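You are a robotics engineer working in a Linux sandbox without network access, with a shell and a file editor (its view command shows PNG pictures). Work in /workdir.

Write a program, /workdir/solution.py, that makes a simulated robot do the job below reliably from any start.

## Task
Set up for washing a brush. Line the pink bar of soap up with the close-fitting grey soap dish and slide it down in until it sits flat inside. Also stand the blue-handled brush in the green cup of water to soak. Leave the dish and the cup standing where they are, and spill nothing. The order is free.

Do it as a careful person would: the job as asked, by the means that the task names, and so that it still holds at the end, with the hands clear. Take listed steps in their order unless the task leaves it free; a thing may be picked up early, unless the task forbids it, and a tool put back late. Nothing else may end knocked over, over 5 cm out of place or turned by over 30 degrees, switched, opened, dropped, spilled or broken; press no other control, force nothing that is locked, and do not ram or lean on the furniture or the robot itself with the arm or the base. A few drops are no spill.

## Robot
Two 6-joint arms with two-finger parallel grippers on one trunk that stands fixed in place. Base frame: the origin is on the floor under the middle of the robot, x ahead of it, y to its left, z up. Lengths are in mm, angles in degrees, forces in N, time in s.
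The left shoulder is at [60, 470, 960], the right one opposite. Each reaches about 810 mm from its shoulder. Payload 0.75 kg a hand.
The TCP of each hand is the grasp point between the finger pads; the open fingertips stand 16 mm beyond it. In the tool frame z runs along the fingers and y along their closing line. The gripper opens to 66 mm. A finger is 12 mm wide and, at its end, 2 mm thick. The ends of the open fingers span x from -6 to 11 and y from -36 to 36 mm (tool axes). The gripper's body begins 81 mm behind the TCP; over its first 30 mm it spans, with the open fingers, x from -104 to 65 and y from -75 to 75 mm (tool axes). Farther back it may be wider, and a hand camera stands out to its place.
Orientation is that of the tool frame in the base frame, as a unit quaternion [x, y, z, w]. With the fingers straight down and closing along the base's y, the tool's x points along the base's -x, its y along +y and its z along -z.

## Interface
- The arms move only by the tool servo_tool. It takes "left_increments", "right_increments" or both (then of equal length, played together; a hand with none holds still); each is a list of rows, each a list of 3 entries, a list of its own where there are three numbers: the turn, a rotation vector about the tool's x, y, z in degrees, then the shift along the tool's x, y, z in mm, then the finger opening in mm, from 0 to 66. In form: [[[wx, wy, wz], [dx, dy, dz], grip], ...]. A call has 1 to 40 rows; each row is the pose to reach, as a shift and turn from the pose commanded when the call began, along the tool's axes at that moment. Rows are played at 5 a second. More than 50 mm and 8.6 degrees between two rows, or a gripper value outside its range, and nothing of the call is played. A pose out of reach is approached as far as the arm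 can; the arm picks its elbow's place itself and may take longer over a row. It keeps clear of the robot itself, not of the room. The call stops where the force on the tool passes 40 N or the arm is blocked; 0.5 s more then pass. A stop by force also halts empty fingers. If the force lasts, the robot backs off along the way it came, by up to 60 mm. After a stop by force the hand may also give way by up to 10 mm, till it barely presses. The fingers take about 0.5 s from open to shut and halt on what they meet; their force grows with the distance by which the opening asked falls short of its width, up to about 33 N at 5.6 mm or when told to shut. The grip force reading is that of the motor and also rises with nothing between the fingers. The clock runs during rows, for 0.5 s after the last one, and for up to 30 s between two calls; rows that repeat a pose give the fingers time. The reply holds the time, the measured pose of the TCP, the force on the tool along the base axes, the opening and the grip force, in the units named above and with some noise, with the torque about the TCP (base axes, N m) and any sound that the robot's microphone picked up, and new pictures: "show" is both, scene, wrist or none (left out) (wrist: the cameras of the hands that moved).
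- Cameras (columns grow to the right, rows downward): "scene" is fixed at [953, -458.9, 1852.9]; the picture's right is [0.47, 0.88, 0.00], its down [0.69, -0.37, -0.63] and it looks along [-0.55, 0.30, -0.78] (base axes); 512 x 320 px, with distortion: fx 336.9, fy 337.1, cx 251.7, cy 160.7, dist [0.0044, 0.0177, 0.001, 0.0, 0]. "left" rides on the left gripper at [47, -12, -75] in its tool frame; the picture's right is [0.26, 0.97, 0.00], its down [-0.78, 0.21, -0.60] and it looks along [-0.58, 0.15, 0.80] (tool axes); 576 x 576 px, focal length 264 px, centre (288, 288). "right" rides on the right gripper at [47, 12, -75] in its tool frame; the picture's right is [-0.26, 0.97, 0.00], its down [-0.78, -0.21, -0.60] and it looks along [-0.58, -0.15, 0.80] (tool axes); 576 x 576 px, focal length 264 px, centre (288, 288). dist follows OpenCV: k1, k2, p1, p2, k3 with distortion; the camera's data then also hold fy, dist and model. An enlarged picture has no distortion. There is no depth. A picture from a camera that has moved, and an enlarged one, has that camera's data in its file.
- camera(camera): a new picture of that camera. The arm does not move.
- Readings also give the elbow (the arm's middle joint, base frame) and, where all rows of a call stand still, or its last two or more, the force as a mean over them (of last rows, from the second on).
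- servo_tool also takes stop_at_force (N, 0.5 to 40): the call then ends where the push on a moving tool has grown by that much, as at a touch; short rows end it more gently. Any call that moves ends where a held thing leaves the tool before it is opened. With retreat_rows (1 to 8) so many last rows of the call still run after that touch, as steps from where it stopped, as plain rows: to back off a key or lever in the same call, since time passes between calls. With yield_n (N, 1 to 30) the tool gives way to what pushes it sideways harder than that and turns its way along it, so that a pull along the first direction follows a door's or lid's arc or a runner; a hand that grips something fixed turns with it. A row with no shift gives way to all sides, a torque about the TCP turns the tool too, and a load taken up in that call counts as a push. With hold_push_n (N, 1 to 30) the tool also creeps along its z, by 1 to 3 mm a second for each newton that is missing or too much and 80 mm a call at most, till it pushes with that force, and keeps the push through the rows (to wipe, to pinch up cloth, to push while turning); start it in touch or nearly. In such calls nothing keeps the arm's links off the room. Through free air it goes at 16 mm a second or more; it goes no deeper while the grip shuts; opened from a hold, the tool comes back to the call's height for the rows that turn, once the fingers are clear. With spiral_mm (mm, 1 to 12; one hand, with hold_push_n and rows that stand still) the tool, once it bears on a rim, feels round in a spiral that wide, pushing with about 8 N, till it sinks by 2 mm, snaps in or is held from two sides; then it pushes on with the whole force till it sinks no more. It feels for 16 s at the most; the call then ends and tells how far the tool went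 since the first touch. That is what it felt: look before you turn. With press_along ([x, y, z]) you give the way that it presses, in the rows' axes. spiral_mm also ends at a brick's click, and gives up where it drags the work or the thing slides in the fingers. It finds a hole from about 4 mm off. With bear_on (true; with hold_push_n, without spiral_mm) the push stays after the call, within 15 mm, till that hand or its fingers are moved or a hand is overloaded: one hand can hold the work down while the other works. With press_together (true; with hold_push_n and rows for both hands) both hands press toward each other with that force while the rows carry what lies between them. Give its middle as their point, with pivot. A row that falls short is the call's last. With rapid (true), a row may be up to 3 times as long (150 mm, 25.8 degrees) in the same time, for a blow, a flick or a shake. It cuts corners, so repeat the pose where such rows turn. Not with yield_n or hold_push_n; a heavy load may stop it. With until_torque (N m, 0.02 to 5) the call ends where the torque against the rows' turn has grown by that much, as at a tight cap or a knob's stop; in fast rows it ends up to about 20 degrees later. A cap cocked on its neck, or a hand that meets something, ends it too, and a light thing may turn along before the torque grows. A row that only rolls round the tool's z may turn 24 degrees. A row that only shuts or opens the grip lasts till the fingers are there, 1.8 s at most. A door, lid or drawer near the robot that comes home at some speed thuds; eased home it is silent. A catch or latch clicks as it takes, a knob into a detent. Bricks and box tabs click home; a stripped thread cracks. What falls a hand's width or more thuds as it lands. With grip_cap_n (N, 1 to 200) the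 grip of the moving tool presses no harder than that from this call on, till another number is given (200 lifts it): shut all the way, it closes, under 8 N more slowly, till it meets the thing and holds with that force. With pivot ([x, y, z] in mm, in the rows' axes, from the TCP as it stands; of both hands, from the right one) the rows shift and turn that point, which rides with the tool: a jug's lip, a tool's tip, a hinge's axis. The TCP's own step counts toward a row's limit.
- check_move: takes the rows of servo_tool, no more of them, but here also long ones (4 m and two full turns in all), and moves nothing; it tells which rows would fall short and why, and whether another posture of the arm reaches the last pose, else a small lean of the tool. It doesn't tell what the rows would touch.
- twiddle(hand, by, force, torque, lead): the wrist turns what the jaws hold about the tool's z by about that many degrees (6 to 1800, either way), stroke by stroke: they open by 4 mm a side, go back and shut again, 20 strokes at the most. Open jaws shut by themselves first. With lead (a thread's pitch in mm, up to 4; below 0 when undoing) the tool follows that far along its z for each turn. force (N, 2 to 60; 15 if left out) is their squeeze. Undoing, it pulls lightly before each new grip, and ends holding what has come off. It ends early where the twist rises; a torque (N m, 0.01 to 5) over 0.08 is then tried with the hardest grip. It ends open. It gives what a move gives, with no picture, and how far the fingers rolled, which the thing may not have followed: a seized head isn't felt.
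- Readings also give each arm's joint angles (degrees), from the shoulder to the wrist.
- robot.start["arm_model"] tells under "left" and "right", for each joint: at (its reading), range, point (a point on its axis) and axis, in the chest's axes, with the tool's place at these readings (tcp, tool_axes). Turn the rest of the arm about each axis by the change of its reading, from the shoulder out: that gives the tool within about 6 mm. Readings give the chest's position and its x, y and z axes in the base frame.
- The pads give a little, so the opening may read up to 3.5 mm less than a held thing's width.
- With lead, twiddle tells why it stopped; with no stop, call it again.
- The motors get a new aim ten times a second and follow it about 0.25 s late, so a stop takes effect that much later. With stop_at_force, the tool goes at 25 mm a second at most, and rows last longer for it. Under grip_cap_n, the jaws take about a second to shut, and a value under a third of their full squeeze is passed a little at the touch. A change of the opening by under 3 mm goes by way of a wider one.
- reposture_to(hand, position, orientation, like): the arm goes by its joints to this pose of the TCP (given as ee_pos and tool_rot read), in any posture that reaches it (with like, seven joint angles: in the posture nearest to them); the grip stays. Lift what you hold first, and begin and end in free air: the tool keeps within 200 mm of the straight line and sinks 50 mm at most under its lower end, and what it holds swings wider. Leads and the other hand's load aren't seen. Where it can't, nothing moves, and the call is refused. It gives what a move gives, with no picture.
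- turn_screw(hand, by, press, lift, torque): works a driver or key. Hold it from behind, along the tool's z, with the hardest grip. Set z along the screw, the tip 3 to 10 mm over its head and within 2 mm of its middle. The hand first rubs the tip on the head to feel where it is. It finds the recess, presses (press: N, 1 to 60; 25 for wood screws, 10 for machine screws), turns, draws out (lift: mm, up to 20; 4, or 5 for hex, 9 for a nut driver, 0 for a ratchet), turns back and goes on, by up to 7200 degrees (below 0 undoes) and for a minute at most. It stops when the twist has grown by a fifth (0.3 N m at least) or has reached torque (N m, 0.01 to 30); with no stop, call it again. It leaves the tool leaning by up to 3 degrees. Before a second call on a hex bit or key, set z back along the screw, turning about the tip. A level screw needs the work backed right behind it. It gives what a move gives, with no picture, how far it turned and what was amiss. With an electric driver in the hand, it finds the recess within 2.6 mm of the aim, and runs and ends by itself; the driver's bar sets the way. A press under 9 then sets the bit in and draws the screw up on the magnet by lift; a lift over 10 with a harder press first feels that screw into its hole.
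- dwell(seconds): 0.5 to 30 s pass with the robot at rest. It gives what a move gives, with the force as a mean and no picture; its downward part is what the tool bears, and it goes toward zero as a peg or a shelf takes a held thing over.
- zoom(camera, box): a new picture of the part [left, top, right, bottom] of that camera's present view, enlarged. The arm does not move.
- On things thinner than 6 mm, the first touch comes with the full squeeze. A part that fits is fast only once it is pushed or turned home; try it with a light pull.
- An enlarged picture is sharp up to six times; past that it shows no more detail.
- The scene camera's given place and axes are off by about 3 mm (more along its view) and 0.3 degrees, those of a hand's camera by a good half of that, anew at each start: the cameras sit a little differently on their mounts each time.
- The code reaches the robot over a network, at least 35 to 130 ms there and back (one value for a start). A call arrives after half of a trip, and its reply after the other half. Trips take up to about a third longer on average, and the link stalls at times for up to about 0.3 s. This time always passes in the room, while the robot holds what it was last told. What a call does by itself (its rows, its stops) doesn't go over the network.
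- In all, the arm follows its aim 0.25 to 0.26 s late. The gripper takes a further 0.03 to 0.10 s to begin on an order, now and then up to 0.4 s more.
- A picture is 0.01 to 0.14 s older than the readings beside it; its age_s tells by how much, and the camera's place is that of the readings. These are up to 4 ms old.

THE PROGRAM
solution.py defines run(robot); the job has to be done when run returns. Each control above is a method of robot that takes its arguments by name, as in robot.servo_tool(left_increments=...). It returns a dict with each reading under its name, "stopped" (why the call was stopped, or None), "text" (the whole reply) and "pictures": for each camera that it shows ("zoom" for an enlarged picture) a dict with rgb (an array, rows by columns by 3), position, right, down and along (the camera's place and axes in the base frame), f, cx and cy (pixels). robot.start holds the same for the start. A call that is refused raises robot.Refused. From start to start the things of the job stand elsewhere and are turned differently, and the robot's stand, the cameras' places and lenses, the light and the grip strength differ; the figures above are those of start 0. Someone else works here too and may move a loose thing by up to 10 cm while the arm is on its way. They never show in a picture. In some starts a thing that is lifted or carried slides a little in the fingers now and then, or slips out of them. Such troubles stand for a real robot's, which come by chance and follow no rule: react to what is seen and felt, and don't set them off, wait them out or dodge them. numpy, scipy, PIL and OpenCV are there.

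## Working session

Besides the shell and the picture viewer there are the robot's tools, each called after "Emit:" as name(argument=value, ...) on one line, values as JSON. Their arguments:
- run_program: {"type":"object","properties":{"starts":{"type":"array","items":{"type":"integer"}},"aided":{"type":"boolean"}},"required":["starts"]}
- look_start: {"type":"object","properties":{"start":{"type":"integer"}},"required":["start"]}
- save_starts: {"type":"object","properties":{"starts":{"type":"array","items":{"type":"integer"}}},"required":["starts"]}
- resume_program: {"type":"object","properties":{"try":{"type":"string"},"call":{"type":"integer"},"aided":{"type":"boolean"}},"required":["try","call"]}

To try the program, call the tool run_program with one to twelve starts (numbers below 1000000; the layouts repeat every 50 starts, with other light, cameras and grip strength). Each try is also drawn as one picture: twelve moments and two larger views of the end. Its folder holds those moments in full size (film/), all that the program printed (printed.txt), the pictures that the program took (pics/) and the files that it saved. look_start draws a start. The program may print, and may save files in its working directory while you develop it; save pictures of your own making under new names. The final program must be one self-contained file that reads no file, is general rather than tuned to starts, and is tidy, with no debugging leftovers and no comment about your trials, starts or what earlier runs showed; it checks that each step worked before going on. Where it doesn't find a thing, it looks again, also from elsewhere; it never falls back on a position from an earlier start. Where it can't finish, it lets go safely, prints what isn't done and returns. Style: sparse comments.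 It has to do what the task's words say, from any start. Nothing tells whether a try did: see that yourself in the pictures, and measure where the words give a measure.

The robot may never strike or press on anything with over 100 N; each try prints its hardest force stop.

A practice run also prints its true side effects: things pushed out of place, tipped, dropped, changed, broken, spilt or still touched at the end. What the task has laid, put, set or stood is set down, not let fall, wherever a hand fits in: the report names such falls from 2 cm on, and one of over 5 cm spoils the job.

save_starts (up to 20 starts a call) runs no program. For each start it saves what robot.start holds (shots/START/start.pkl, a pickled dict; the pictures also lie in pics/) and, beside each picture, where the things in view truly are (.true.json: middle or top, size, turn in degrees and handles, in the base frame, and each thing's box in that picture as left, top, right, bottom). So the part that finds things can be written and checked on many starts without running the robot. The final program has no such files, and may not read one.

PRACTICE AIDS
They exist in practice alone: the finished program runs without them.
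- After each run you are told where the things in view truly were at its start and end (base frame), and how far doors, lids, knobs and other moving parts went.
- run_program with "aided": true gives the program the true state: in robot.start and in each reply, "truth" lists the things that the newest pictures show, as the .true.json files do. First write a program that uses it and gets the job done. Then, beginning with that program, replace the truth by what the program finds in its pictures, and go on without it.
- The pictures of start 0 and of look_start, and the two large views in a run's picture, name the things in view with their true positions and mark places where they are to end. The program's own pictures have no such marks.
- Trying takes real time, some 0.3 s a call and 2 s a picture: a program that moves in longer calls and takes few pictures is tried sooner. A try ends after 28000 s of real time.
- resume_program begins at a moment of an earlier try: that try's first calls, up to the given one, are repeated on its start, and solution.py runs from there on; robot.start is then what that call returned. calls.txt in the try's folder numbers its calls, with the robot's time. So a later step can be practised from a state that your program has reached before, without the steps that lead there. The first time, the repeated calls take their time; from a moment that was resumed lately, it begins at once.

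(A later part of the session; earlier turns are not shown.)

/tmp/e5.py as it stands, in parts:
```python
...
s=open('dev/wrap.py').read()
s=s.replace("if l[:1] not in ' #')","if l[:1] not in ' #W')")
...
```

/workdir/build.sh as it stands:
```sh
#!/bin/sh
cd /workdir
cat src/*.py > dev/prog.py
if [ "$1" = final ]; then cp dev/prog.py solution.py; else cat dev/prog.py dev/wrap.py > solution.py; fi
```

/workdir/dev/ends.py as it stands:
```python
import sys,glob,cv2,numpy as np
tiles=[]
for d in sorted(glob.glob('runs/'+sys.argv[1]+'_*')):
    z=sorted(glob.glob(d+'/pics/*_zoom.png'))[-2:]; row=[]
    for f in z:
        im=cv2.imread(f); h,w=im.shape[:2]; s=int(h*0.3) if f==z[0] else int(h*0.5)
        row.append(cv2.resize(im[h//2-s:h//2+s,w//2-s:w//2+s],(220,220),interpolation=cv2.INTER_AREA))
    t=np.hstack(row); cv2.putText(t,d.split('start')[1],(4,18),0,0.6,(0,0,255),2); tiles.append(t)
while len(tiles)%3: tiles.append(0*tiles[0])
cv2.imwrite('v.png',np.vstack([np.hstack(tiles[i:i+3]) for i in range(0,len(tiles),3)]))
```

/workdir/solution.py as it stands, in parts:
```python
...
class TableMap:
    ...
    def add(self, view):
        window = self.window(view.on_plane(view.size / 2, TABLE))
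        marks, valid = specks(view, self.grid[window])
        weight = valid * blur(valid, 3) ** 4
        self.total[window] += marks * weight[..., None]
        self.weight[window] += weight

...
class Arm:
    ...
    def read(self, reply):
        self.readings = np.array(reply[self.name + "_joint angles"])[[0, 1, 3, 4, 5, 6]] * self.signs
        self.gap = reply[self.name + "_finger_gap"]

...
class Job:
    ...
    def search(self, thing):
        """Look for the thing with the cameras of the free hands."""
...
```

```bash
cd /workdir && for s in 1133 1036 511 1148; do echo == $s; grep -E "^#|^[A-Z]" runs/059_start$s/dev.txt | grep -v "TRUE" | cut -c1-150; done
```

```text
== 1133
Working on the soap.
#17 GRASP soap right tilt -40 x 0 at [ 587.3 -225.0  875.0] yaw 72.0 pitch -0.0 roll 0.0 4.6s
#28 PICKED soap gap 53.5
#31 REST [ 490.0 -220.0  875.0] yaw 80.0 pitch -0.0 roll 0.0 cost 7.4 3.6s
#49 RELEASED
#50 HOME? soap False [ 0.1 -1.4 25.8] yaw -3.4 pitch -0.6 roll 11.5
#57 HOME? soap False [-0.6 -2.6 24.7] yaw -0.7 pitch 1.2 roll 12.4
Working on the soap.
#72 TIPPED (true tilt 0 [555.0, -34.0, 884.0])
#80 HOME? soap True [-0.2 -0.2 24.6] yaw -3.3 pitch -1.6 roll -0.9
Working on the brush.
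#82 GRASP brush left tilt 0 x 0 at [437.7 191.9 866.5] yaw -89.0 pitch -0.0 roll 0.0 0.2s
Setback: the brush is not where it was.
#96 HOME? soap True [-0.1 -0.3 24.7] yaw -3.2 pitch -1.6 roll -0.9
Working on the brush.
#99 GRASP brush left tilt 10 x 0 at [508.4 264.2 866.5] yaw -113.8 pitch -0.0 roll 0.0 0.3s
#103 GRASP brush left tilt 15 x 0 at [509.0 264.1 866.5] yaw -114.6 pitch -0.0 roll 0.0 0.3s
#114 PICKED brush gap 12.2
#139 RELEASED
#140 HOME? brush True [ 37.4  -6.6 134.9] yaw 170.0 pitch 64.0 roll 0.0
#147 HOME? soap True [-0.1 -0.2 24.6] yaw -3.0 pitch -1.2 roll -0.9
#148 HOME? brush True [ 37.4  -6.6 134.9] yaw 170.0 pitch 64.0 roll 0.0
Done: the soap lies in the dish and the brush stands in the cup.
== 1036
Working on the soap.
#17 GRASP soap right tilt -10 x 0 at [ 516.7 -199.1  875.0] yaw 153.2 pitch -0.0 roll 0.0 7.1s
#31 PICKED soap gap 53.2
#34 REST [ 385.0 -100.0  875.0] yaw -80.0 pitch -0.0 roll 0.0 cost 2.3 9.3s
#46 RELEASED
Working on the soap.
#55 GRASP soap left tilt -35 x 0 at [385.9 -99.4 875.0] yaw 98.2 pitch -0.0 roll 0.0 0.1s
#59 GRASP soap left tilt -35 x 0 at [386.0 -99.2 875.0] yaw 98.7 pitch -0.0 roll 0.0 0.1s
#73 PICKED soap gap 53.6
#98 RELEASED
#99 HOME? soap True [ 0.9  0.5 25.5] yaw 2.5 pitch 1.6 roll 1.9
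#105 HOME? soap True [ 1.8 -0.2 24.6] yaw 0.8 pitch -0.4 roll 1.9
Working on the brush.
#107 GRASP brush left tilt 10 x 0 at [420.4 171.3 866.5] yaw -169.5 pitch -0.0 roll 0.0 0.4s
Setback: the brush is not where it was.
#123 HOME? soap True [ 1.8 -0.4 24.8] yaw 0.3 pitch -0.7 roll 1.0
Working on the brush.
#126 GRASP brush left tilt -15 x 0 at [490.7  85.5 866.5] yaw 155.9 pitch -0.0 roll 0.0 0.4s
#131 GRASP brush left tilt -15 x 0 at [490.5  85.6 866.7] yaw 156.4 pitch 0.9 roll 0.0 0.3s
#145 PICKED brush gap 12.4
#167 RELEASED
#168 HOME? brush True [ 37.9   0.0 134.9] yaw 180.0 pitch 64.0 roll 0.0
#175 HOME? soap True [ 1.4 -0.0 24.7] yaw 0.8 pitch -1.2 roll 2.9
#176 HOME? brush True [ 37.9   0.0 134.9] yaw 180.0 pitch 64.0 roll 0.0
Done: the soap lies in the dish and the brush stands in the cup.
== 511
Working on the soap.
Setback: it cannot be reached.
Working on the brush.
#23 GRASP brush left tilt -15 x 0 at [470.8  -1.1 866.5] yaw 76.6 pitch -0.0 roll 0.0 0.3s
Setback: the brush is not where it was.
Working on the brush.
#45 GRASP brush right tilt 5 x 0 at [505.6 -98.9 866.5] yaw 92.5 pitch -0.0 roll 0.0 2.7s
#49 GRASP brush right tilt 5 x 0 at [505.8 -98.9 866.5] yaw 93.3 pitch -0.0 roll 0.0 1.8s
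#60 PICKED brush gap 12.2
#63 REST [ 490.0 -100.0  866.5] yaw -100.0 pitch -0.0 roll 0.0 cost 77.8 1.2s
#77 RELEASED
Working on the brush.
#86 GRASP brush left tilt 25 x -42 at [ 488.9 -101.4  866.5] yaw -98.1 pitch -0.0 roll 0.0 1.8s
#91 GRASP brush left tilt 25 x -42 at [490.0 -98.8 866.5] yaw -99.3 pitch -0.0 roll 0.0 2.4s
#109 PICKED brush gap 7.6
#112 REST [525.0 340.0 866.5] yaw 0.0 pitch -0.0 roll 0.0 cost 1.4 2.4s
#125 RELEASED
Working on the brush.
#134 GRASP brush left tilt 0 x 0 at [527.4 343.6 866.5] yaw -2.1 pitch -0.0 roll 0.0 0.3s
#138 GRASP brush left tilt 0 x 0 at [527.9 343.2 866.5] yaw -0.9 pitch -0.0 roll 0.0 0.2s
#149 PICKED brush gap 12.2
#176 RELEASED
#177 HOME? brush True [ 37.9   0.0 134.9] yaw 180.0 pitch 64.0 roll 0.0
#186 HOME? brush True [ 37.4   6.6 134.9] yaw -170.0 pitch 64.0 roll 0.0
Working on the soap.
#186 GRASP soap right tilt -20 x 0 at [ 593.1 -364.3  875.0] yaw 123.1 pitch -0.0 roll 0.0 4.1s
#189 GRASP soap right tilt -20 x 0 at [ 593.2 -364.1  875.0] yaw 122.7 pitch -0.0 roll 0.0 3.7s
#201 PICKED soap gap 53.6
#204 REST [ 525.0 -100.0  875.0] yaw 140.0 pitch -0.0 roll 0.0 cost 20.6 2.6s
#217 RELEASED
#226 HOME? brush True [ 37.4   6.6 134.9] yaw -170.0 pitch 64.0 roll 0.0
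Working on the soap.
#226 GRASP soap left tilt 45 x 0 at [525.9 -97.6 875.0] yaw 138.0 pitch -0.0 roll 0.0 3.5s
#230 GRASP soap left tilt 45 x 0 at [525.8 -97.6 875.0] yaw 137.7 pitch -0.0 roll 0.0 3.3s
#242 PICKED soap gap 53.2
#245 REST [525.0 380.0 875.0] yaw -140.0 pitch -0.0 roll 0.0 cost 15.3 2.5s
#259 RELEASED
#260 HOME? soap False [ 4.1 -1.5 25.3] yaw 1.2 pitch -0.2 roll -9.6
#267 HOME? soap False [ 1.6 -2.1 26.0] yaw -0.5 pitch -0.7 roll -10.5
#268 HOME? brush True [ 37.4   6.6 134.9] yaw -170.0 pitch 64.0 roll 0.0
Working on the soap.
#280 TIPPED (true tilt 0 [613.0, 8.0, 884.0])
#288 HOME? soap True [ 1.2 -5.3 26.2] yaw 0.7 pitch -0.7 roll 1.9
#289 HOME? brush True [ 37.4   6.6 134.9] yaw -170.0 pitch 64.0 roll 0.0
Done: the soap lies in the dish and the brush stands in the cup.
== 1148
Working on the soap.
#17 GRASP soap right tilt -30 x 0 at [ 622.4 -201.9  875.0] yaw 122.2 pitch -0.0 roll 0.0 0.1s
Setback: the soap is not where it was.
Working on the soap.
#35 GRASP soap right tilt -35 x 0 at [ 610.8 -299.7  875.0] yaw 112.6 pitch -0.0 roll 0.0 0.6s
#38 GRASP soap right tilt -35 x 0 at [ 610.8 -299.7  875.0] yaw 112.1 pitch -0.0 roll 0.0 0.1s
#52 PICKED soap gap 53.6
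#69 RELEASED
#70 HOME? soap False [ 3.1  1.5 26.2] yaw 6.1 pitch 0.9 roll 11.5
#77 HOME? soap False [ 3.1  1.4 25.2] yaw 6.0 pitch 1.4 roll 12.5
Working on the soap.
#79 GRASP soap right tilt -40 x 0 at [599.1 -66.0 885.2] yaw 5.9 pitch 1.4 roll 12.5 0.1s
#83 GRASP soap right tilt -40 x 0 at [599.7 -66.6 886.4] yaw 6.0 pitch 0.5 roll 11.3 0.1s
#98 PICKED soap gap 53.3
#117 RELEASED
#118 HOME? soap True [ 0.9  2.1 25.3] yaw 4.8 pitch 0.3 roll -0.9
#125 HOME? soap True [ 1.0  1.4 24.5] yaw 6.2 pitch 2.3 roll -0.8
Working on the brush.
#127 GRASP brush left tilt 25 x 0 at [586.8  76.0 866.5] yaw 101.5 pitch -0.0 roll 0.0 0.4s
#140 PICKED brush gap 13.0
#143 REST [560.0 380.0 866.5] yaw 120.0 pitch -0.0 roll 0.0 cost 1.0 1.5s
#155 RELEASED
#161 HOME? soap True [ 1.2  1.5 24.8] yaw 6.5 pitch 2.4 roll -0.8
Working on the brush.
#163 GRASP brush left tilt 5 x 0 at [560.0 381.5 866.5] yaw 120.1 pitch -0.0 roll 0.0 0.3s
#167 GRASP brush left tilt 5 x 0 at [560.5 380.4 866.5] yaw 120.1 pitch -0.0 roll 0.0 0.4s
#177 PICKED brush gap 12.2
#204 RELEASED
#205 HOME? brush True [ 13.0 -35.6 134.9] yaw 110.0 pitch 64.0 roll 0.0
#211 HOME? soap True [ 1.3  1.5 24.9] yaw 6.6 pitch 2.4 roll -0.8
#212 HOME? brush True [ 13.0 -35.6 134.9] yaw 110.0 pitch 64.0 roll 0.0
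Done: the soap lies in the dish and the brush stands in the cup.
```

```bash
cd /workdir && rm -rf dev/src_v12 && cp -r src dev/src_v13 && ./build.sh final && wc -l solution.py && awk 'length>120{print FILENAME": "FNR": "length}' solution.py; python -m pyflakes solution.py 2>&1 | head; python - <<'E'
import ast,re,collections
src=open('/workdir/solution.py').read(); t=ast.parse(src)
names=set()
for n in ast.walk(t):
    if isinstance(n,(ast.FunctionDef,ast.ClassDef)): names.add(n.name)
    if isinstance(n,ast.Name) and isinstance(n.ctx,ast.Store): names.add(n.id)
    if isinstance(n,ast.Attribute) and isinstance(n.ctx,ast.Store): names.add(n.attr)
print([n for n in names if len(re.findall(r'\b'+n+r'\b',src))<2])
print([l for l in src.splitlines() if re.search(r'truth|open\(|pickle|DEV|debug',l)])
E
grep -n "#" solution.py | cut -c1-170
```

```text
1474 solution.py
python3.13: No module named pyflakes
[]
[]
16:PADS = np.array([3, 0, 10, 1.0])  # where the fingers pinch, in the tool's frame
24:# ---------------------------------------------------------------- geometry
93:# ---------------------------------------------------------------- pictures
189:# ---------------------------------------------------------------- things
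191:# How far a thing may differ from a guess: turns about, then shifts along, its own axes.
475:    # Points that look plain, pale blue (the bristles) and deep blue.
484:    stages, slant, pushes = (180, 105, 55, 20), 0.3, np.array([-90, 90])  # the slant centres its tip in the cup's mouth
565:# ---------------------------------------------------------------- the table as a map
668:# ---------------------------------------------------------------- arms
673:OFFSET_RANGE = np.array([0.9, 0.9, 1.2, 3, 3, 3, 7.5, 7.5, 3])  # of the six joints, then of the shoulder's place
680:# The open fingers' edges as the camera sees them, projected on the plane of the tips.
816:            if self.q[2] < 56:  # the straighter the elbow, the more the joints' friction reads as a force
918:# ---------------------------------------------------------------- the job
920:DETOUR = 6.0  # the strain that justifies laying a thing down to grip it anew
921:CRAMPED = 40.0  # the strain that justifies letting the fingers touch the dish
922:PUSH = 46.0  # how far a thing is pushed when the fingers cannot get at it
923:SURE = 0.65  # the merit from which a thing counts as seen
942:    # ------------------------------------------------------------ seeing
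1049:    # ------------------------------------------------------------ planning
1093:        if thing is self.brush:  # a lean of the tool would swing its tip off the cup's mouth
1188:    # ------------------------------------------------------------ moving
1235:    # ------------------------------------------------------------ handling
```

Emit:
run_program(starts=[2024,2025,2026,2027,2028,2029,2030,2031,2032,2033,2034,2035])

```text
start 2024: the program ran to its end; ended at 117 s after 98 calls; force stops 0; side effects: none; picture: runs/060_start2024/film.png
truly, at the start (base frame, mm): brush soap middle [451.0, -408.0, 875.0], turned 172.0 degrees; soap dish top [526.0, -49.0, 870.0], turned 52.0 degrees; blue flat brush middle [402.0, 159.0, 866.0], turned -84.0 degrees; mixing cup middle [559.0, 288.0, 910.0], turned -124.0 degrees; blue flat brush bristles middle [413.0, 55.0, 864.0], turned to 0.4 degrees (shut 0.0, open 55.0); soap dish middle [526.0, -49.0, 872.0], turned 52.0 degrees
truly, at the end (base frame, mm): brush soap middle [524.0, -49.0, 884.0], turned -129.0 degrees; soap dish top [526.0, -49.0, 870.0], turned 52.0 degrees; blue flat brush middle [567.0, 256.0, 973.0], turned 103.0 degrees; mixing cup middle [559.0, 288.0, 910.0], turned -124.0 degrees
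truly, parts that move: blue flat brush bristles turns from 0 (shut) to 55 (open) degrees: 0.4 at the start, 0 to 0.4 on the way, 0.4 at the end; wide flat brush bristles turns from 0 (shut) to 55 (open) degrees: 0.6 at the start, 0.6 to 0.6 on the way, 0.6 at the end
Working on the soap.
Working on the brush.
Done: the soap lies in the dish and the brush stands in the cup.

start 2025: the program ran to its end; ended at 124 s after 100 calls; force stops 0; side effects: none; picture: runs/060_start2025/film.png
truly, at the start (base frame, mm): brush soap middle [304.0, -307.0, 875.0], turned -143.0 degrees; soap dish top [355.0, -84.0, 870.0], turned 145.0 degrees; blue flat brush middle [265.0, 227.0, 866.0], turned -128.0 degrees; mixing cup middle [398.0, 169.0, 910.0], turned 160.0 degrees; blue flat brush bristles middle [200.0, 144.0, 864.0], turned to 0.4 degrees (shut 0.0, open 55.0); soap dish middle [355.0, -84.0, 872.0], turned 145.0 degrees
truly, at the end (base frame, mm): brush soap middle [355.0, -83.0, 884.0], turned -37.0 degrees; soap dish top [355.0, -84.0, 870.0], turned 145.0 degrees; blue flat brush middle [380.0, 141.0, 972.0], turned 58.0 degrees; mixing cup middle [398.0, 169.0, 910.0], turned 160.0 degrees; wide flat brush middle [520.0, -548.0, 866.0], turned 83.0 degrees; wide flat brush bristles middle [533.0, -434.0, 866.0], turned to 0.6 degrees (shut 0.0, open 55.0); cobalt blue paint tube middle [610.0, -559.0, 871.0], turned -72.0 degrees
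truly, parts that move: blue flat brush bristles turns from 0 (shut) to 55 (open) degrees: 0.4 at the start, 0 to 0.4 on the way, 0.4 at the end; wide flat brush bristles turns from 0 (shut) to 55 (open) degrees: 0.6 at the start, 0.6 to 0.6 on the way, 0.6 at the end
Working on the soap.
Working on the brush.
Done: the soap lies in the dish and the brush stands in the cup.

start 2026: the program ran to its end; ended at 155 s after 128 calls; force stops 0; side effects: none; picture: runs/060_start2026/film.png
truly, at the start (base frame, mm): brush soap middle [519.0, -287.0, 875.0], turned -142.0 degrees; soap dish top [445.0, -74.0, 870.0], turned -157.0 degrees; blue flat brush middle [428.0, 204.0, 866.0], turned -77.0 degrees; mixing cup middle [596.0, 307.0, 910.0], turned -176.0 degrees; soap dish middle [445.0, -74.0, 872.0], turned -157.0 degrees; blue flat brush bristles middle [451.0, 102.0, 864.0], turned to 0.4 degrees (shut 0.0, open 55.0)
truly, at the end (base frame, mm): brush soap middle [446.0, -74.0, 884.0], turned -157.0 degrees; soap dish top [445.0, -74.0, 870.0], turned -157.0 degrees; blue flat brush middle [615.0, 280.0, 972.0], turned 127.0 degrees; mixing cup middle [596.0, 307.0, 910.0], turned -176.0 degrees
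truly, parts that move: blue flat brush bristles turns from 0 (shut) to 55 (open) degrees: 0.4 at the start, 0 to 0.4 on the way, 0.2 at the end; wide flat brush bristles turns from 0 (shut) to 55 (open) degrees: 0.6 at the start, 0.6 to 0.6 on the way, 0.6 at the end; mist bottle button slides from 0 (shut) to 6 (open) mm: -0 at the start, -0 to -0 on the way, -0 at the end
Working on the soap.
Setback: the soap is not where it was.
Working on the soap.
Working on the brush.
Done: the soap lies in the dish and the brush stands in the cup.

start 2027: the program ran to its end; ended at 112 s after 101 calls; force stops 0; side effects: none; picture: runs/060_start2027/film.png
truly, at the start (base frame, mm): brush soap middle [564.0, -316.0, 875.0], turned -112.0 degrees; soap dish top [514.0, 34.0, 870.0], turned -102.0 degrees; blue flat brush middle [397.0, -40.0, 866.0], turned 73.0 degrees; mixing cup middle [512.0, 319.0, 910.0], turned 81.0 degrees; blue flat brush bristles middle [428.0, 60.0, 864.0], turned to 0.4 degrees (shut 0.0, open 55.0); soap dish middle [514.0, 34.0, 872.0], turned -102.0 degrees
truly, at the end (base frame, mm): brush soap middle [514.0, 33.0, 884.0], turned -100.0 degrees; soap dish top [514.0, 34.0, 870.0], turned -102.0 degrees; blue flat brush middle [523.0, 288.0, 972.0], turned 110.0 degrees; mixing cup middle [512.0, 319.0, 910.0], turned 81.0 degrees
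truly, parts that move: blue flat brush bristles turns from 0 (shut) to 55 (open) degrees: 0.4 at the start, 0 to 0.4 on the way, 0.4 at the end; wide flat brush bristles turns from 0 (shut) to 55 (open) degrees: 0.6 at the start, 0.6 to 0.6 on the way, 0.6 at the end; mist bottle button slides from 0 (shut) to 6 (open) mm: -0 at the start, -0 to -0 on the way, -0 at the end
Working on the soap.
Working on the brush.
Done: the soap lies in the dish and the brush stands in the cup.

start 2028: the program ran to its end; ended at 120 s after 96 calls; force stops 0; side effects: none; picture: runs/060_start2028/film.png
truly, at the start (base frame, mm): brush soap middle [416.0, -265.0, 875.0], turned 120.0 degrees; soap dish top [529.0, -205.0, 870.0], turned -93.0 degrees; blue flat brush middle [436.0, -6.0, 866.0], turned 85.0 degrees; mixing cup middle [508.0, 190.0, 910.0], turned 65.0 degrees; blue flat brush bristles middle [445.0, 99.0, 864.0], turned to 0.4 degrees (shut 0.0, open 55.0); soap dish middle [529.0, -205.0, 872.0], turned -93.0 degrees
truly, at the end (base frame, mm): brush soap middle [530.0, -204.0, 884.0], turned -91.0 degrees; soap dish top [529.0, -205.0, 870.0], turned -93.0 degrees; blue flat brush middle [508.0, 157.0, 972.0], turned 90.0 degrees; mixing cup middle [508.0, 190.0, 910.0], turned 65.0 degrees
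truly, parts that move: blue flat brush bristles turns from 0 (shut) to 55 (open) degrees: 0.4 at the start, -0.1 to 0.5 on the way, 0.5 at the end; wide flat brush bristles turns from 0 (shut) to 55 (open) degrees: 0.6 at the start, 0.6 to 0.6 on the way, 0.6 at the end
Working on the soap.
Working on the brush.
Done: the soap lies in the dish and the brush stands in the cup.

start 2029: the program ran to its end; ended at 232 s after 165 calls; force stops 0; side effects: none; picture: runs/060_start2029/film.png
truly, at the start (base frame, mm): brush soap middle [416.0, -266.0, 875.0], turned 72.0 degrees; soap dish top [543.0, 95.0, 870.0], turned -50.0 degrees; blue flat brush middle [413.0, 4.0, 866.0], turned 70.0 degrees; mixing cup middle [501.0, 389.0, 910.0], turned -4.0 degrees; blue flat brush bristles middle [447.0, 103.0, 864.0], turned to 0.4 degrees (shut 0.0, open 55.0); soap dish middle [543.0, 95.0, 872.0], turned -50.0 degrees
truly, at the end (base frame, mm): brush soap middle [545.0, 97.0, 884.0], turned -53.0 degrees; soap dish top [543.0, 95.0, 870.0], turned -50.0 degrees; blue flat brush middle [499.0, 356.0, 973.0], turned 85.0 degrees; mixing cup middle [501.0, 389.0, 910.0], turned -4.0 degrees
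truly, parts that move: blue flat brush bristles turns from 0 (shut) to 55 (open) degrees: 0.4 at the start, 0 to 0.4 on the way, 0.2 at the end; wide flat brush bristles turns from 0 (shut) to 55 (open) degrees: 0.6 at the start, 0.6 to 0.6 on the way, 0.6 at the end
Working on the soap.
Setback: the soap is not where it was.
Working on the soap.
Working on the soap.
Working on the brush.
Done: the soap lies in the dish and the brush stands in the cup.

start 2030: the program ran to its end; ended at 201 s after 167 calls; force stops 0; side effects: none; picture: runs/060_start2030/film.png
truly, at the start (base frame, mm): brush soap middle [534.0, -445.0, 875.0], turned -164.0 degrees; soap dish top [496.0, -157.0, 870.0], turned -146.0 degrees; blue flat brush middle [504.0, 37.0, 866.0], turned -106.0 degrees; mixing cup middle [552.0, 312.0, 910.0], turned 108.0 degrees; soap dish middle [496.0, -157.0, 872.0], turned -146.0 degrees; blue flat brush bristles middle [475.0, -64.0, 864.0], turned to 0.4 degrees (shut 0.0, open 55.0)
truly, at the end (base frame, mm): brush soap middle [497.0, -158.0, 884.0], turned -148.0 degrees; soap dish top [496.0, -157.0, 870.0], turned -146.0 degrees; blue flat brush middle [577.0, 290.0, 972.0], turned 138.0 degrees; mixing cup middle [552.0, 312.0, 910.0], turned 108.0 degrees
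truly, parts that move: blue flat brush bristles turns from 0 (shut) to 55 (open) degrees: 0.4 at the start, 0 to 0.4 on the way, 0.3 at the end; wide flat brush bristles turns from 0 (shut) to 55 (open) degrees: 0.6 at the start, 0.6 to 0.6 on the way, 0.6 at the end; mist bottle button slides from 0 (shut) to 6 (open) mm: -0 at the start, -0 to -0 on the way, -0 at the end
Working on the soap.
Setback: it slipped out.
Working on the soap.
Working on the brush.
Setback: it slipped out.
Working on the brush.
Done: the soap lies in the dish and the brush stands in the cup.

start 2031: the program ran to its end; ended at 139 s after 115 calls; force stops 0; side effects: none; picture: runs/060_start2031/film.png
truly, at the start (base frame, mm): brush soap middle [525.0, -219.0, 875.0], turned -69.0 degrees; soap dish top [400.0, -69.0, 870.0], turned -44.0 degrees; blue flat brush middle [439.0, 68.0, 866.0], turned 158.0 degrees; mixing cup middle [489.0, 201.0, 910.0], turned 69.0 degrees; blue flat brush bristles middle [341.0, 107.0, 864.0], turned to 0.4 degrees (shut 0.0, open 55.0); soap dish middle [400.0, -69.0, 872.0], turned -44.0 degrees
truly, at the end (base frame, mm): brush soap middle [403.0, -68.0, 884.0], turned -43.0 degrees; soap dish top [400.0, -69.0, 870.0], turned -44.0 degrees; blue flat brush middle [480.0, 169.0, 972.0], turned 76.0 degrees; mixing cup middle [489.0, 201.0, 910.0], turned 69.0 degrees; wide flat brush middle [620.0, -498.0, 866.0], turned 83.0 degrees
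truly, parts that move: blue flat brush bristles turns from 0 (shut) to 55 (open) degrees: 0.4 at the start, 0 to 0.5 on the way, 0.5 at the end; wide flat brush bristles turns from 0 (shut) to 55 (open) degrees: 0.6 at the start, 0.6 to 0.6 on the way, 0.6 at the end; mist bottle button slides from 0 (shut) to 6 (open) mm: -0 at the start, -0 to -0 on the way, -0 at the end
Working on the soap.
Coming in afresh with the soap: the dish is not where it was.
Working on the brush.
Done: the soap lies in the dish and the brush stands in the cup.

start 2032: the program ran to its end; ended at 203 s after 162 calls; force stops 0; side effects: none; picture: runs/060_start2032/film.png
truly, at the start (base frame, mm): brush soap middle [558.0, -432.0, 875.0], turned 105.0 degrees; soap dish top [445.0, -37.0, 870.0], turned -12.0 degrees; blue flat brush middle [408.0, 286.0, 866.0], turned -87.0 degrees; mixing cup middle [565.0, 310.0, 910.0], turned -11.0 degrees; blue flat brush bristles middle [415.0, 181.0, 864.0], turned to 0.4 degrees (shut 0.0, open 55.0); soap dish middle [445.0, -37.0, 872.0], turned -12.0 degrees
truly, at the end (base frame, mm): brush soap middle [444.0, -39.0, 884.0], turned 166.0 degrees; soap dish top [445.0, -37.0, 870.0], turned -12.0 degrees; blue flat brush middle [578.0, 280.0, 973.0], turned 112.0 degrees; mixing cup middle [565.0, 310.0, 910.0], turned -11.0 degrees
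truly, parts that move: blue flat brush bristles turns from 0 (shut) to 55 (open) degrees: 0.4 at the start, 0 to 0.4 on the way, 0.3 at the end; wide flat brush bristles turns from 0 (shut) to 55 (open) degrees: 0.6 at the start, 0.6 to 0.6 on the way, 0.6 at the end; mist bottle button slides from 0 (shut) to 6 (open) mm: -0 at the start, -0 to -0 on the way, -0 at the end
Working on the soap.
Working on the brush.
Setback: it slipped out.
Working on the brush.
Setback: it slipped out.
Working on the brush.
Done: the soap lies in the dish and the brush stands in the cup.

start 2033: the program ran to its end; ended at 209 s after 172 calls; force stops 0; side effects: none; picture: runs/060_start2033/film.png
truly, at the start (base frame, mm): brush soap middle [586.0, -222.0, 875.0], turned 72.0 degrees; soap dish top [556.0, -34.0, 870.0], turned 97.0 degrees; blue flat brush middle [438.0, 176.0, 866.0], turned -90.0 degrees; mixing cup middle [615.0, 182.0, 910.0], turned -112.0 degrees; blue flat brush bristles middle [438.0, 71.0, 864.0], turned to 0.4 degrees (shut 0.0, open 55.0); soap dish middle [556.0, -34.0, 872.0], turned 97.0 degrees
truly, at the end (base frame, mm): brush soap middle [556.0, -34.0, 884.0], turned 94.0 degrees; soap dish top [554.0, -35.0, 870.0], turned 96.0 degrees; blue flat brush middle [637.0, 157.0, 972.0], turned 130.0 degrees; mixing cup middle [616.0, 183.0, 910.0], turned -112.0 degrees
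truly, parts that move: blue flat brush bristles turns from 0 (shut) to 55 (open) degrees: 0.4 at the start, -0 to 0.4 on the way, 0.3 at the end; wide flat brush bristles turns from 0 (shut) to 55 (open) degrees: 0.6 at the start, 0.6 to 0.6 on the way, 0.6 at the end; mist bottle button slides from 0 (shut) to 6 (open) mm: -0 at the start, -0 to -0 on the way, -0 at the end
Working on the soap.
Working on the brush.
Coming in afresh with the brush: the cup is not where it was.
Setback: the cup is not where it was.
Working on the brush.
Done: the soap lies in the dish and the brush stands in the cup.

start 2034: the program ran to its end; ended at 132 s after 104 calls; force stops 0; side effects: none; picture: runs/060_start2034/film.png
truly, at the start (base frame, mm): brush soap middle [417.0, -278.0, 875.0], turned -117.0 degrees; soap dish top [424.0, -102.0, 870.0], turned -128.0 degrees; blue flat brush middle [410.0, 211.0, 866.0], turned -84.0 degrees; mixing cup middle [561.0, 152.0, 910.0], turned -103.0 degrees; blue flat brush bristles middle [422.0, 107.0, 864.0], turned to 0.4 degrees (shut 0.0, open 55.0); soap dish middle [424.0, -102.0, 872.0], turned -128.0 degrees
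truly, at the end (base frame, mm): brush soap middle [425.0, -101.0, 884.0], turned -128.0 degrees; soap dish top [424.0, -102.0, 870.0], turned -128.0 degrees; blue flat brush middle [577.0, 123.0, 973.0], turned 117.0 degrees; mixing cup middle [561.0, 152.0, 910.0], turned -103.0 degrees
truly, parts that move: blue flat brush bristles turns from 0 (shut) to 55 (open) degrees: 0.4 at the start, 0 to 0.4 on the way, 0.3 at the end; wide flat brush bristles turns from 0 (shut) to 55 (open) degrees: 0.6 at the start, 0.6 to 0.6 on the way, 0.6 at the end
Working on the soap.
Working on the brush.
Done: the soap lies in the dish and the brush stands in the cup.

start 2035: the program ran to its end; ended at 317 s after 230 calls; force stops 0; side effects: none; picture: runs/060_start2035/film.png
truly, at the start (base frame, mm): brush soap middle [579.0, -139.0, 875.0], turned -10.0 degrees; soap dish top [515.0, -14.0, 870.0], turned -33.0 degrees; blue flat brush middle [437.0, 204.0, 866.0], turned 121.0 degrees; mixing cup middle [541.0, 430.0, 910.0], turned 153.0 degrees; blue flat brush bristles middle [382.0, 293.0, 864.0], turned to 0.4 degrees (shut 0.0, open 55.0); soap dish middle [515.0, -14.0, 872.0], turned -33.0 degrees
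truly, at the end (base frame, mm): brush soap middle [514.0, -12.0, 884.0], turned -34.0 degrees; soap dish top [515.0, -14.0, 870.0], turned -33.0 degrees; blue flat brush middle [547.0, 397.0, 972.0], turned 99.0 degrees; mixing cup middle [541.0, 430.0, 910.0], turned 153.0 degrees
truly, parts that move: blue flat brush bristles turns from 0 (shut) to 55 (open) degrees: 0.4 at the start, 0 to 0.4 on the way, 0.2 at the end; wide flat brush bristles turns from 0 (shut) to 55 (open) degrees: 0.6 at the start, 0.6 to 0.6 on the way, 0.6 at the end; mist bottle button slides from 0 (shut) to 6 (open) mm: -0 at the start, -0 to -0 on the way, -0 at the end
Working on the soap.
Working on the soap.
Setback: a pose is out of reach.
Working on the soap.
Working on the soap.
Setback: it slipped out.
Working on the soap.
Working on the brush.
Done: the soap lies in the dish and the brush stands in the cup.
```

```bash
cd /workdir && python dev/ends.py 060; cat runs/060_start2033/calls.txt | cut -c1-150 | sed -n 55,125p; ls runs/060_start2033/pics | head -5
```

```text
55 59.5 s zoom
56 61.6 s servo_tool
57 66.0 s servo_tool
58 66.1 s camera
59 66.9 s zoom
60 69.3 s servo_tool
61 69.4 s camera
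62 70.1 s zoom
63 72.4 s servo_tool
64 72.5 s camera
65 73.1 s zoom
66 75.0 s servo_tool
67 77.6 s servo_tool
68 77.7 s camera
69 78.2 s zoom
70 78.4 s zoom
71 83.3 s servo_tool
72 86.1 s servo_tool
73 86.2 s camera
74 86.4 s zoom
75 89.4 s servo_tool
76 90.8 s servo_tool
77 92.2 s servo_tool
78 92.3 s camera
79 92.6 s zoom
80 92.7 s zoom
81 92.9 s zoom
82 93.0 s zoom
83 93.1 s zoom
84 93.2 s zoom
85 93.3 s zoom
86 93.4 s zoom
87 93.5 s zoom
88 94.1 s zoom
89 97.0 s servo_tool
90 97.1 s camera
91 101.0 s servo_tool
92 101.1 s camera
93 103.5 s reposture_to
94 108.8 s servo_tool
95 108.8 s camera
96 109.4 s zoom
97 111.5 s servo_tool
98 112.9 s servo_tool
99 114.3 s servo_tool
100 114.4 s camera
101 114.8 s zoom
102 117.8 s servo_tool
103 119.5 s servo_tool
104 121.3 s servo_tool
105 123.9 s servo_tool
106 124.0 s camera
107 129.0 s servo_tool
108 129.8 s reposture_to
109 132.0 s servo_tool
110 132.1 s zoom
111 132.2 s zoom
112 132.3 s zoom
113 132.4 s zoom
114 132.5 s zoom
115 132.6 s zoom
116 132.7 s zoom
117 133.4 s zoom
118 133.5 s zoom
119 133.8 s zoom
120 133.9 s zoom
121 134.0 s zoom
122 136.0 s servo_tool
123 140.4 s servo_tool
124 140.5 s camera
125 141.2 s zoom
000_left.json
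000_left.png
000_right.json
000_right.png
000_scene.json
```

View /workdir/v.png

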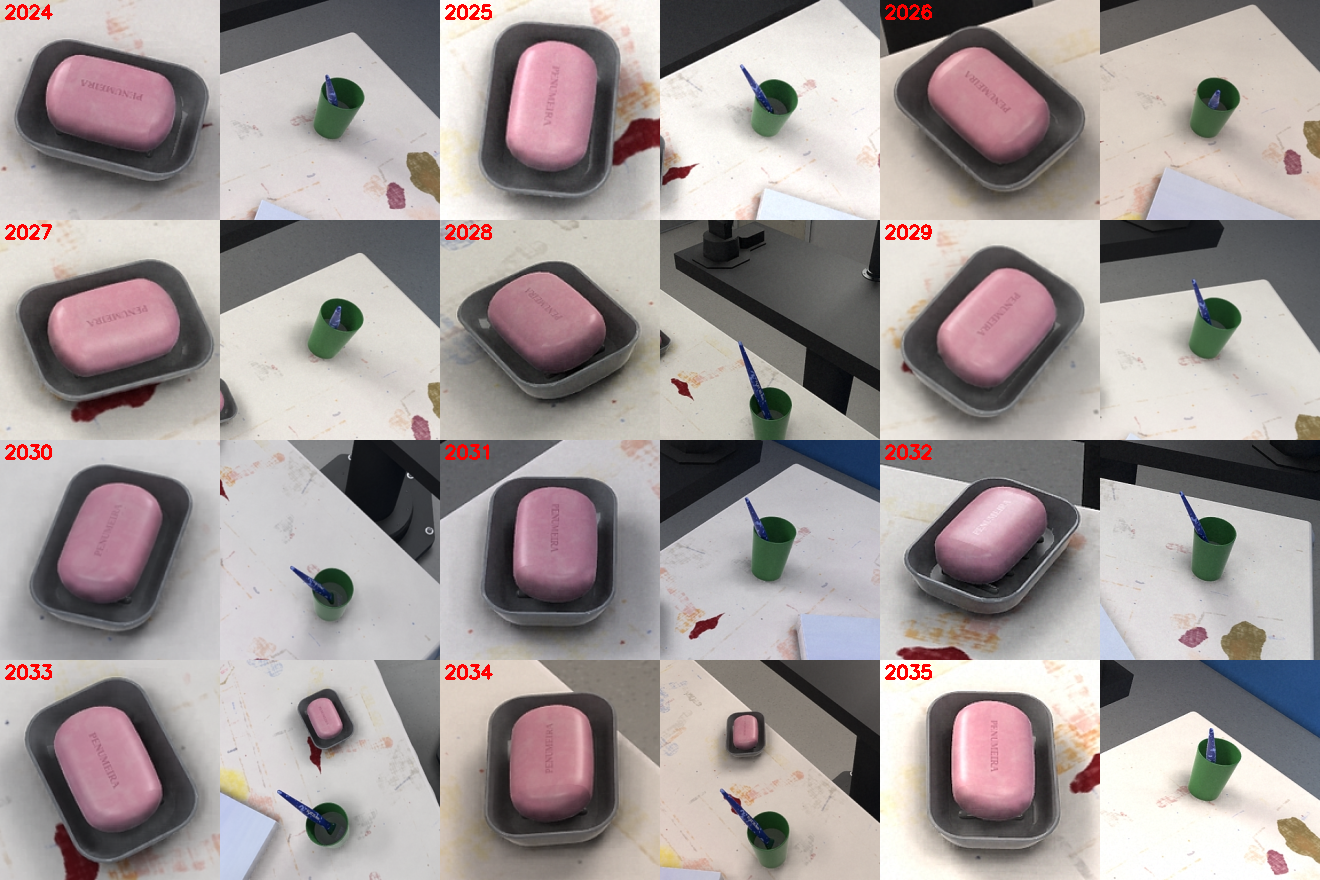

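```bash
cd /workdir && ls runs/060_start2033/pics | grep png | tr '\n' ' '; echo; cat runs/060_start2031/calls.txt | sed -n 15,70p | tr '\n' ';'; echo; ls runs/060_start2031/pics | grep png | tr '\n' ' '; cat dev/cupseq.py
```

```text
000_left.png 000_right.png 000_scene.png 003_zoom.png 004_zoom.png 005_zoom.png 006_zoom.png 007_zoom.png 008_zoom.png 009_zoom.png 010_left.png 012_right.png 013_zoom.png 014_zoom.png 015_zoom.png 016_zoom.png 017_zoom.png 018_zoom.png 021_right.png 022_zoom.png 024_right.png 025_zoom.png 028_right.png 029_zoom.png 033_right.png 034_zoom.png 035_zoom.png 038_right.png 039_zoom.png 041_right.png 042_zoom.png 045_right.png 046_zoom.png 052_right.png 053_zoom.png 060_zoom.png 061_zoom.png 062_zoom.png 063_zoom.png 064_zoom.png 068_left.png 069_zoom.png 071_left.png 072_zoom.png 075_left.png 076_zoom.png 080_left.png 081_zoom.png 082_zoom.png 086_left.png 087_zoom.png 092_left.png 093_zoom.png 094_zoom.png 095_zoom.png 096_zoom.png 097_zoom.png 098_zoom.png 099_zoom.png 100_zoom.png 101_zoom.png 102_zoom.png 105_right.png 107_right.png 111_left.png 112_zoom.png 117_left.png 118_zoom.png 124_left.png 129_zoom.png 130_zoom.png 131_zoom.png 132_zoom.png 133_zoom.png 134_zoom.png 135_zoom.png 136_zoom.png 137_zoom.png 138_zoom.png 139_zoom.png 140_zoom.png 144_left.png 145_zoom.png 147_left.png 148_zoom.png 153_left.png 156_left.png 159_left.png 160_zoom.png 161_zoom.png 166_left.png 167_zoom.png 172_left.png 173_zoom.png 177_left.png 178_zoom.png 183_left.png 184_zoom.png 189_left.png 190_zoom.png 196_zoom.png 197_zoom.png 198_zoom.png 199_zoom.png 
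15 7.9 s zoom;16 8.7 s zoom;17 8.9 s zoom;18 9.1 s zoom;19 13.7 s servo_tool;20 13.8 s camera;21 14.6 s zoom;22 17.0 s servo_tool;23 17.1 s camera;24 17.9 s zoom;25 20.1 s servo_tool;26 20.1 s camera;27 20.9 s zoom;28 22.8 s servo_tool;29 25.1 s servo_tool;30 25.2 s camera;31 25.9 s zoom;32 26.0 s zoom;33 31.5 s servo_tool;34 31.5 s camera;35 32.3 s zoom;36 32.6 s zoom;37 32.8 s camera;38 33.7 s zoom;39 33.8 s zoom;40 38.3 s servo_tool;41 38.3 s camera;42 39.1 s zoom;43 40.9 s servo_tool;44 42.2 s servo_tool;45 42.3 s camera;46 43.0 s zoom;47 45.2 s servo_tool;48 46.7 s servo_tool;49 48.1 s servo_tool;50 48.2 s camera;51 48.9 s zoom;52 51.2 s servo_tool;53 52.8 s servo_tool;54 55.4 s servo_tool;55 55.4 s camera;56 56.2 s zoom;57 61.1 s servo_tool;58 61.9 s reposture_to;59 64.1 s servo_tool;60 64.1 s zoom;61 64.2 s zoom;62 64.5 s zoom;63 64.6 s zoom;64 64.6 s zoom;65 66.7 s servo_tool;66 70.9 s servo_tool;67 74.9 s servo_tool;68 75.0 s camera;69 75.6 s zoom;70 78.0 s servo_tool;
000_left.png 000_right.png 000_scene.png 003_zoom.png 004_zoom.png 005_zoom.png 006_zoom.png 007_zoom.png 008_zoom.png 009_zoom.png 010_zoom.png 011_left.png 013_right.png 014_zoom.png 015_zoom.png 016_zoom.png 017_zoom.png 018_zoom.png 019_zoom.png 022_right.png 023_zoom.png 025_right.png 026_zoom.png 029_right.png 030_zoom.png 034_right.png 035_zoom.png 036_zoom.png 039_right.png 040_zoom.png 041_zoom.png 042_right.png 043_zoom.png 044_zoom.png 047_right.png 048_zoom.png 051_right.png 052_zoom.png 057_right.png 058_zoom.png 063_right.png 064_zoom.png 069_zoom.png 070_zoom.png 071_zoom.png 072_zoom.png 073_zoom.png 079_left.png 080_zoom.png 085_left.png 086_zoom.png 089_left.png 090_zoom.png 094_left.png 095_zoom.png 096_zoom.png 102_left.png 103_zoom.png 107_left.png 108_zoom.png 112_left.png 113_zoom.png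 118_left.png 119_zoom.png 125_left.png 126_zoom.png 132_zoom.png 133_zoom.png 134_zoom.png 135_zoom.png import sys,glob,json,re; sys.path.insert(0,'dev')
from prog import *
run=sys.argv[1]; cx,cy=map(float,sys.argv[2:4]); a,b=map(int,sys.argv[4:6])
tiles=[]
for f in sorted(glob.glob(f'runs/{run}/pics/*_zoom.png')):
    n=int(re.search(r'(\d+)_zoom',f)[1])
    if not a<=n<=b: continue
    j=json.load(open(f[:-4]+'.json')); im=cv2.imread(f)
    if n==a: print(j)
    j['rgb']=im[...,::-1]
    for k in ('position','right','down','along'): j[k]=np.array(j[k])
    v=View(j); c=Cup(); P=shift(cx,cy,TABLE)
    uv=v.project(np.array([cx,cy,TABLE+130.])); s=1/v.mm_per_pixel(np.array([cx,cy,TABLE+130.]))
    M=np.array([[1.3/s,0,160-uv[0]*1.3/s],[0,1.3/s,220-uv[1]*1.3/s]])
    t=cv2.warpAffine(im,M,(320,400),flags=cv2.INTER_CUBIC)
    for p in v.project(carry(P,c.points))[::2]:
        q=M@np.r_[p,1]; cv2.circle(t,(int(q[0]),int(q[1])),1,(0,0,255),-1)
    cv2.putText(t,str(n),(5,20),0,0.7,(0,0,255),2); tiles.append(t)
while len(tiles)%4: tiles.append(0*tiles[0])
cv2.imwrite('v.png',np.vstack([np.hstack(tiles[i:i+4]) for i in range(0,len(tiles),4)]))
```

```bash
cd /workdir && python - <<'E'
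import cv2,numpy as np
fs=['060_start2033/pics/%s.png'%n for n in ('086_left','087_zoom','092_left','093_zoom','094_zoom','095_zoom')]+['060_start2031/pics/%s.png'%n for n in ('039_right','040_zoom','041_zoom')]
t=[]
for f in fs:
    im=cv2.imread('runs/'+f); s=min(520/im.shape[1],400/im.shape[0]); im=cv2.resize(im,None,fx=s,fy=s,interpolation=cv2.INTER_AREA)
    c=np.zeros((400,520,3),np.uint8); c[:im.shape[0],:im.shape[1]]=im; cv2.putText(c,f[9:13]+f[18:-4],(5,20),0,0.7,(0,0,255),2); t.append(c)
cv2.imwrite('v.png',np.vstack([np.hstack(t[i:i+3]) for i in (0,3,6)]))
E
```

```text
(no output)
```

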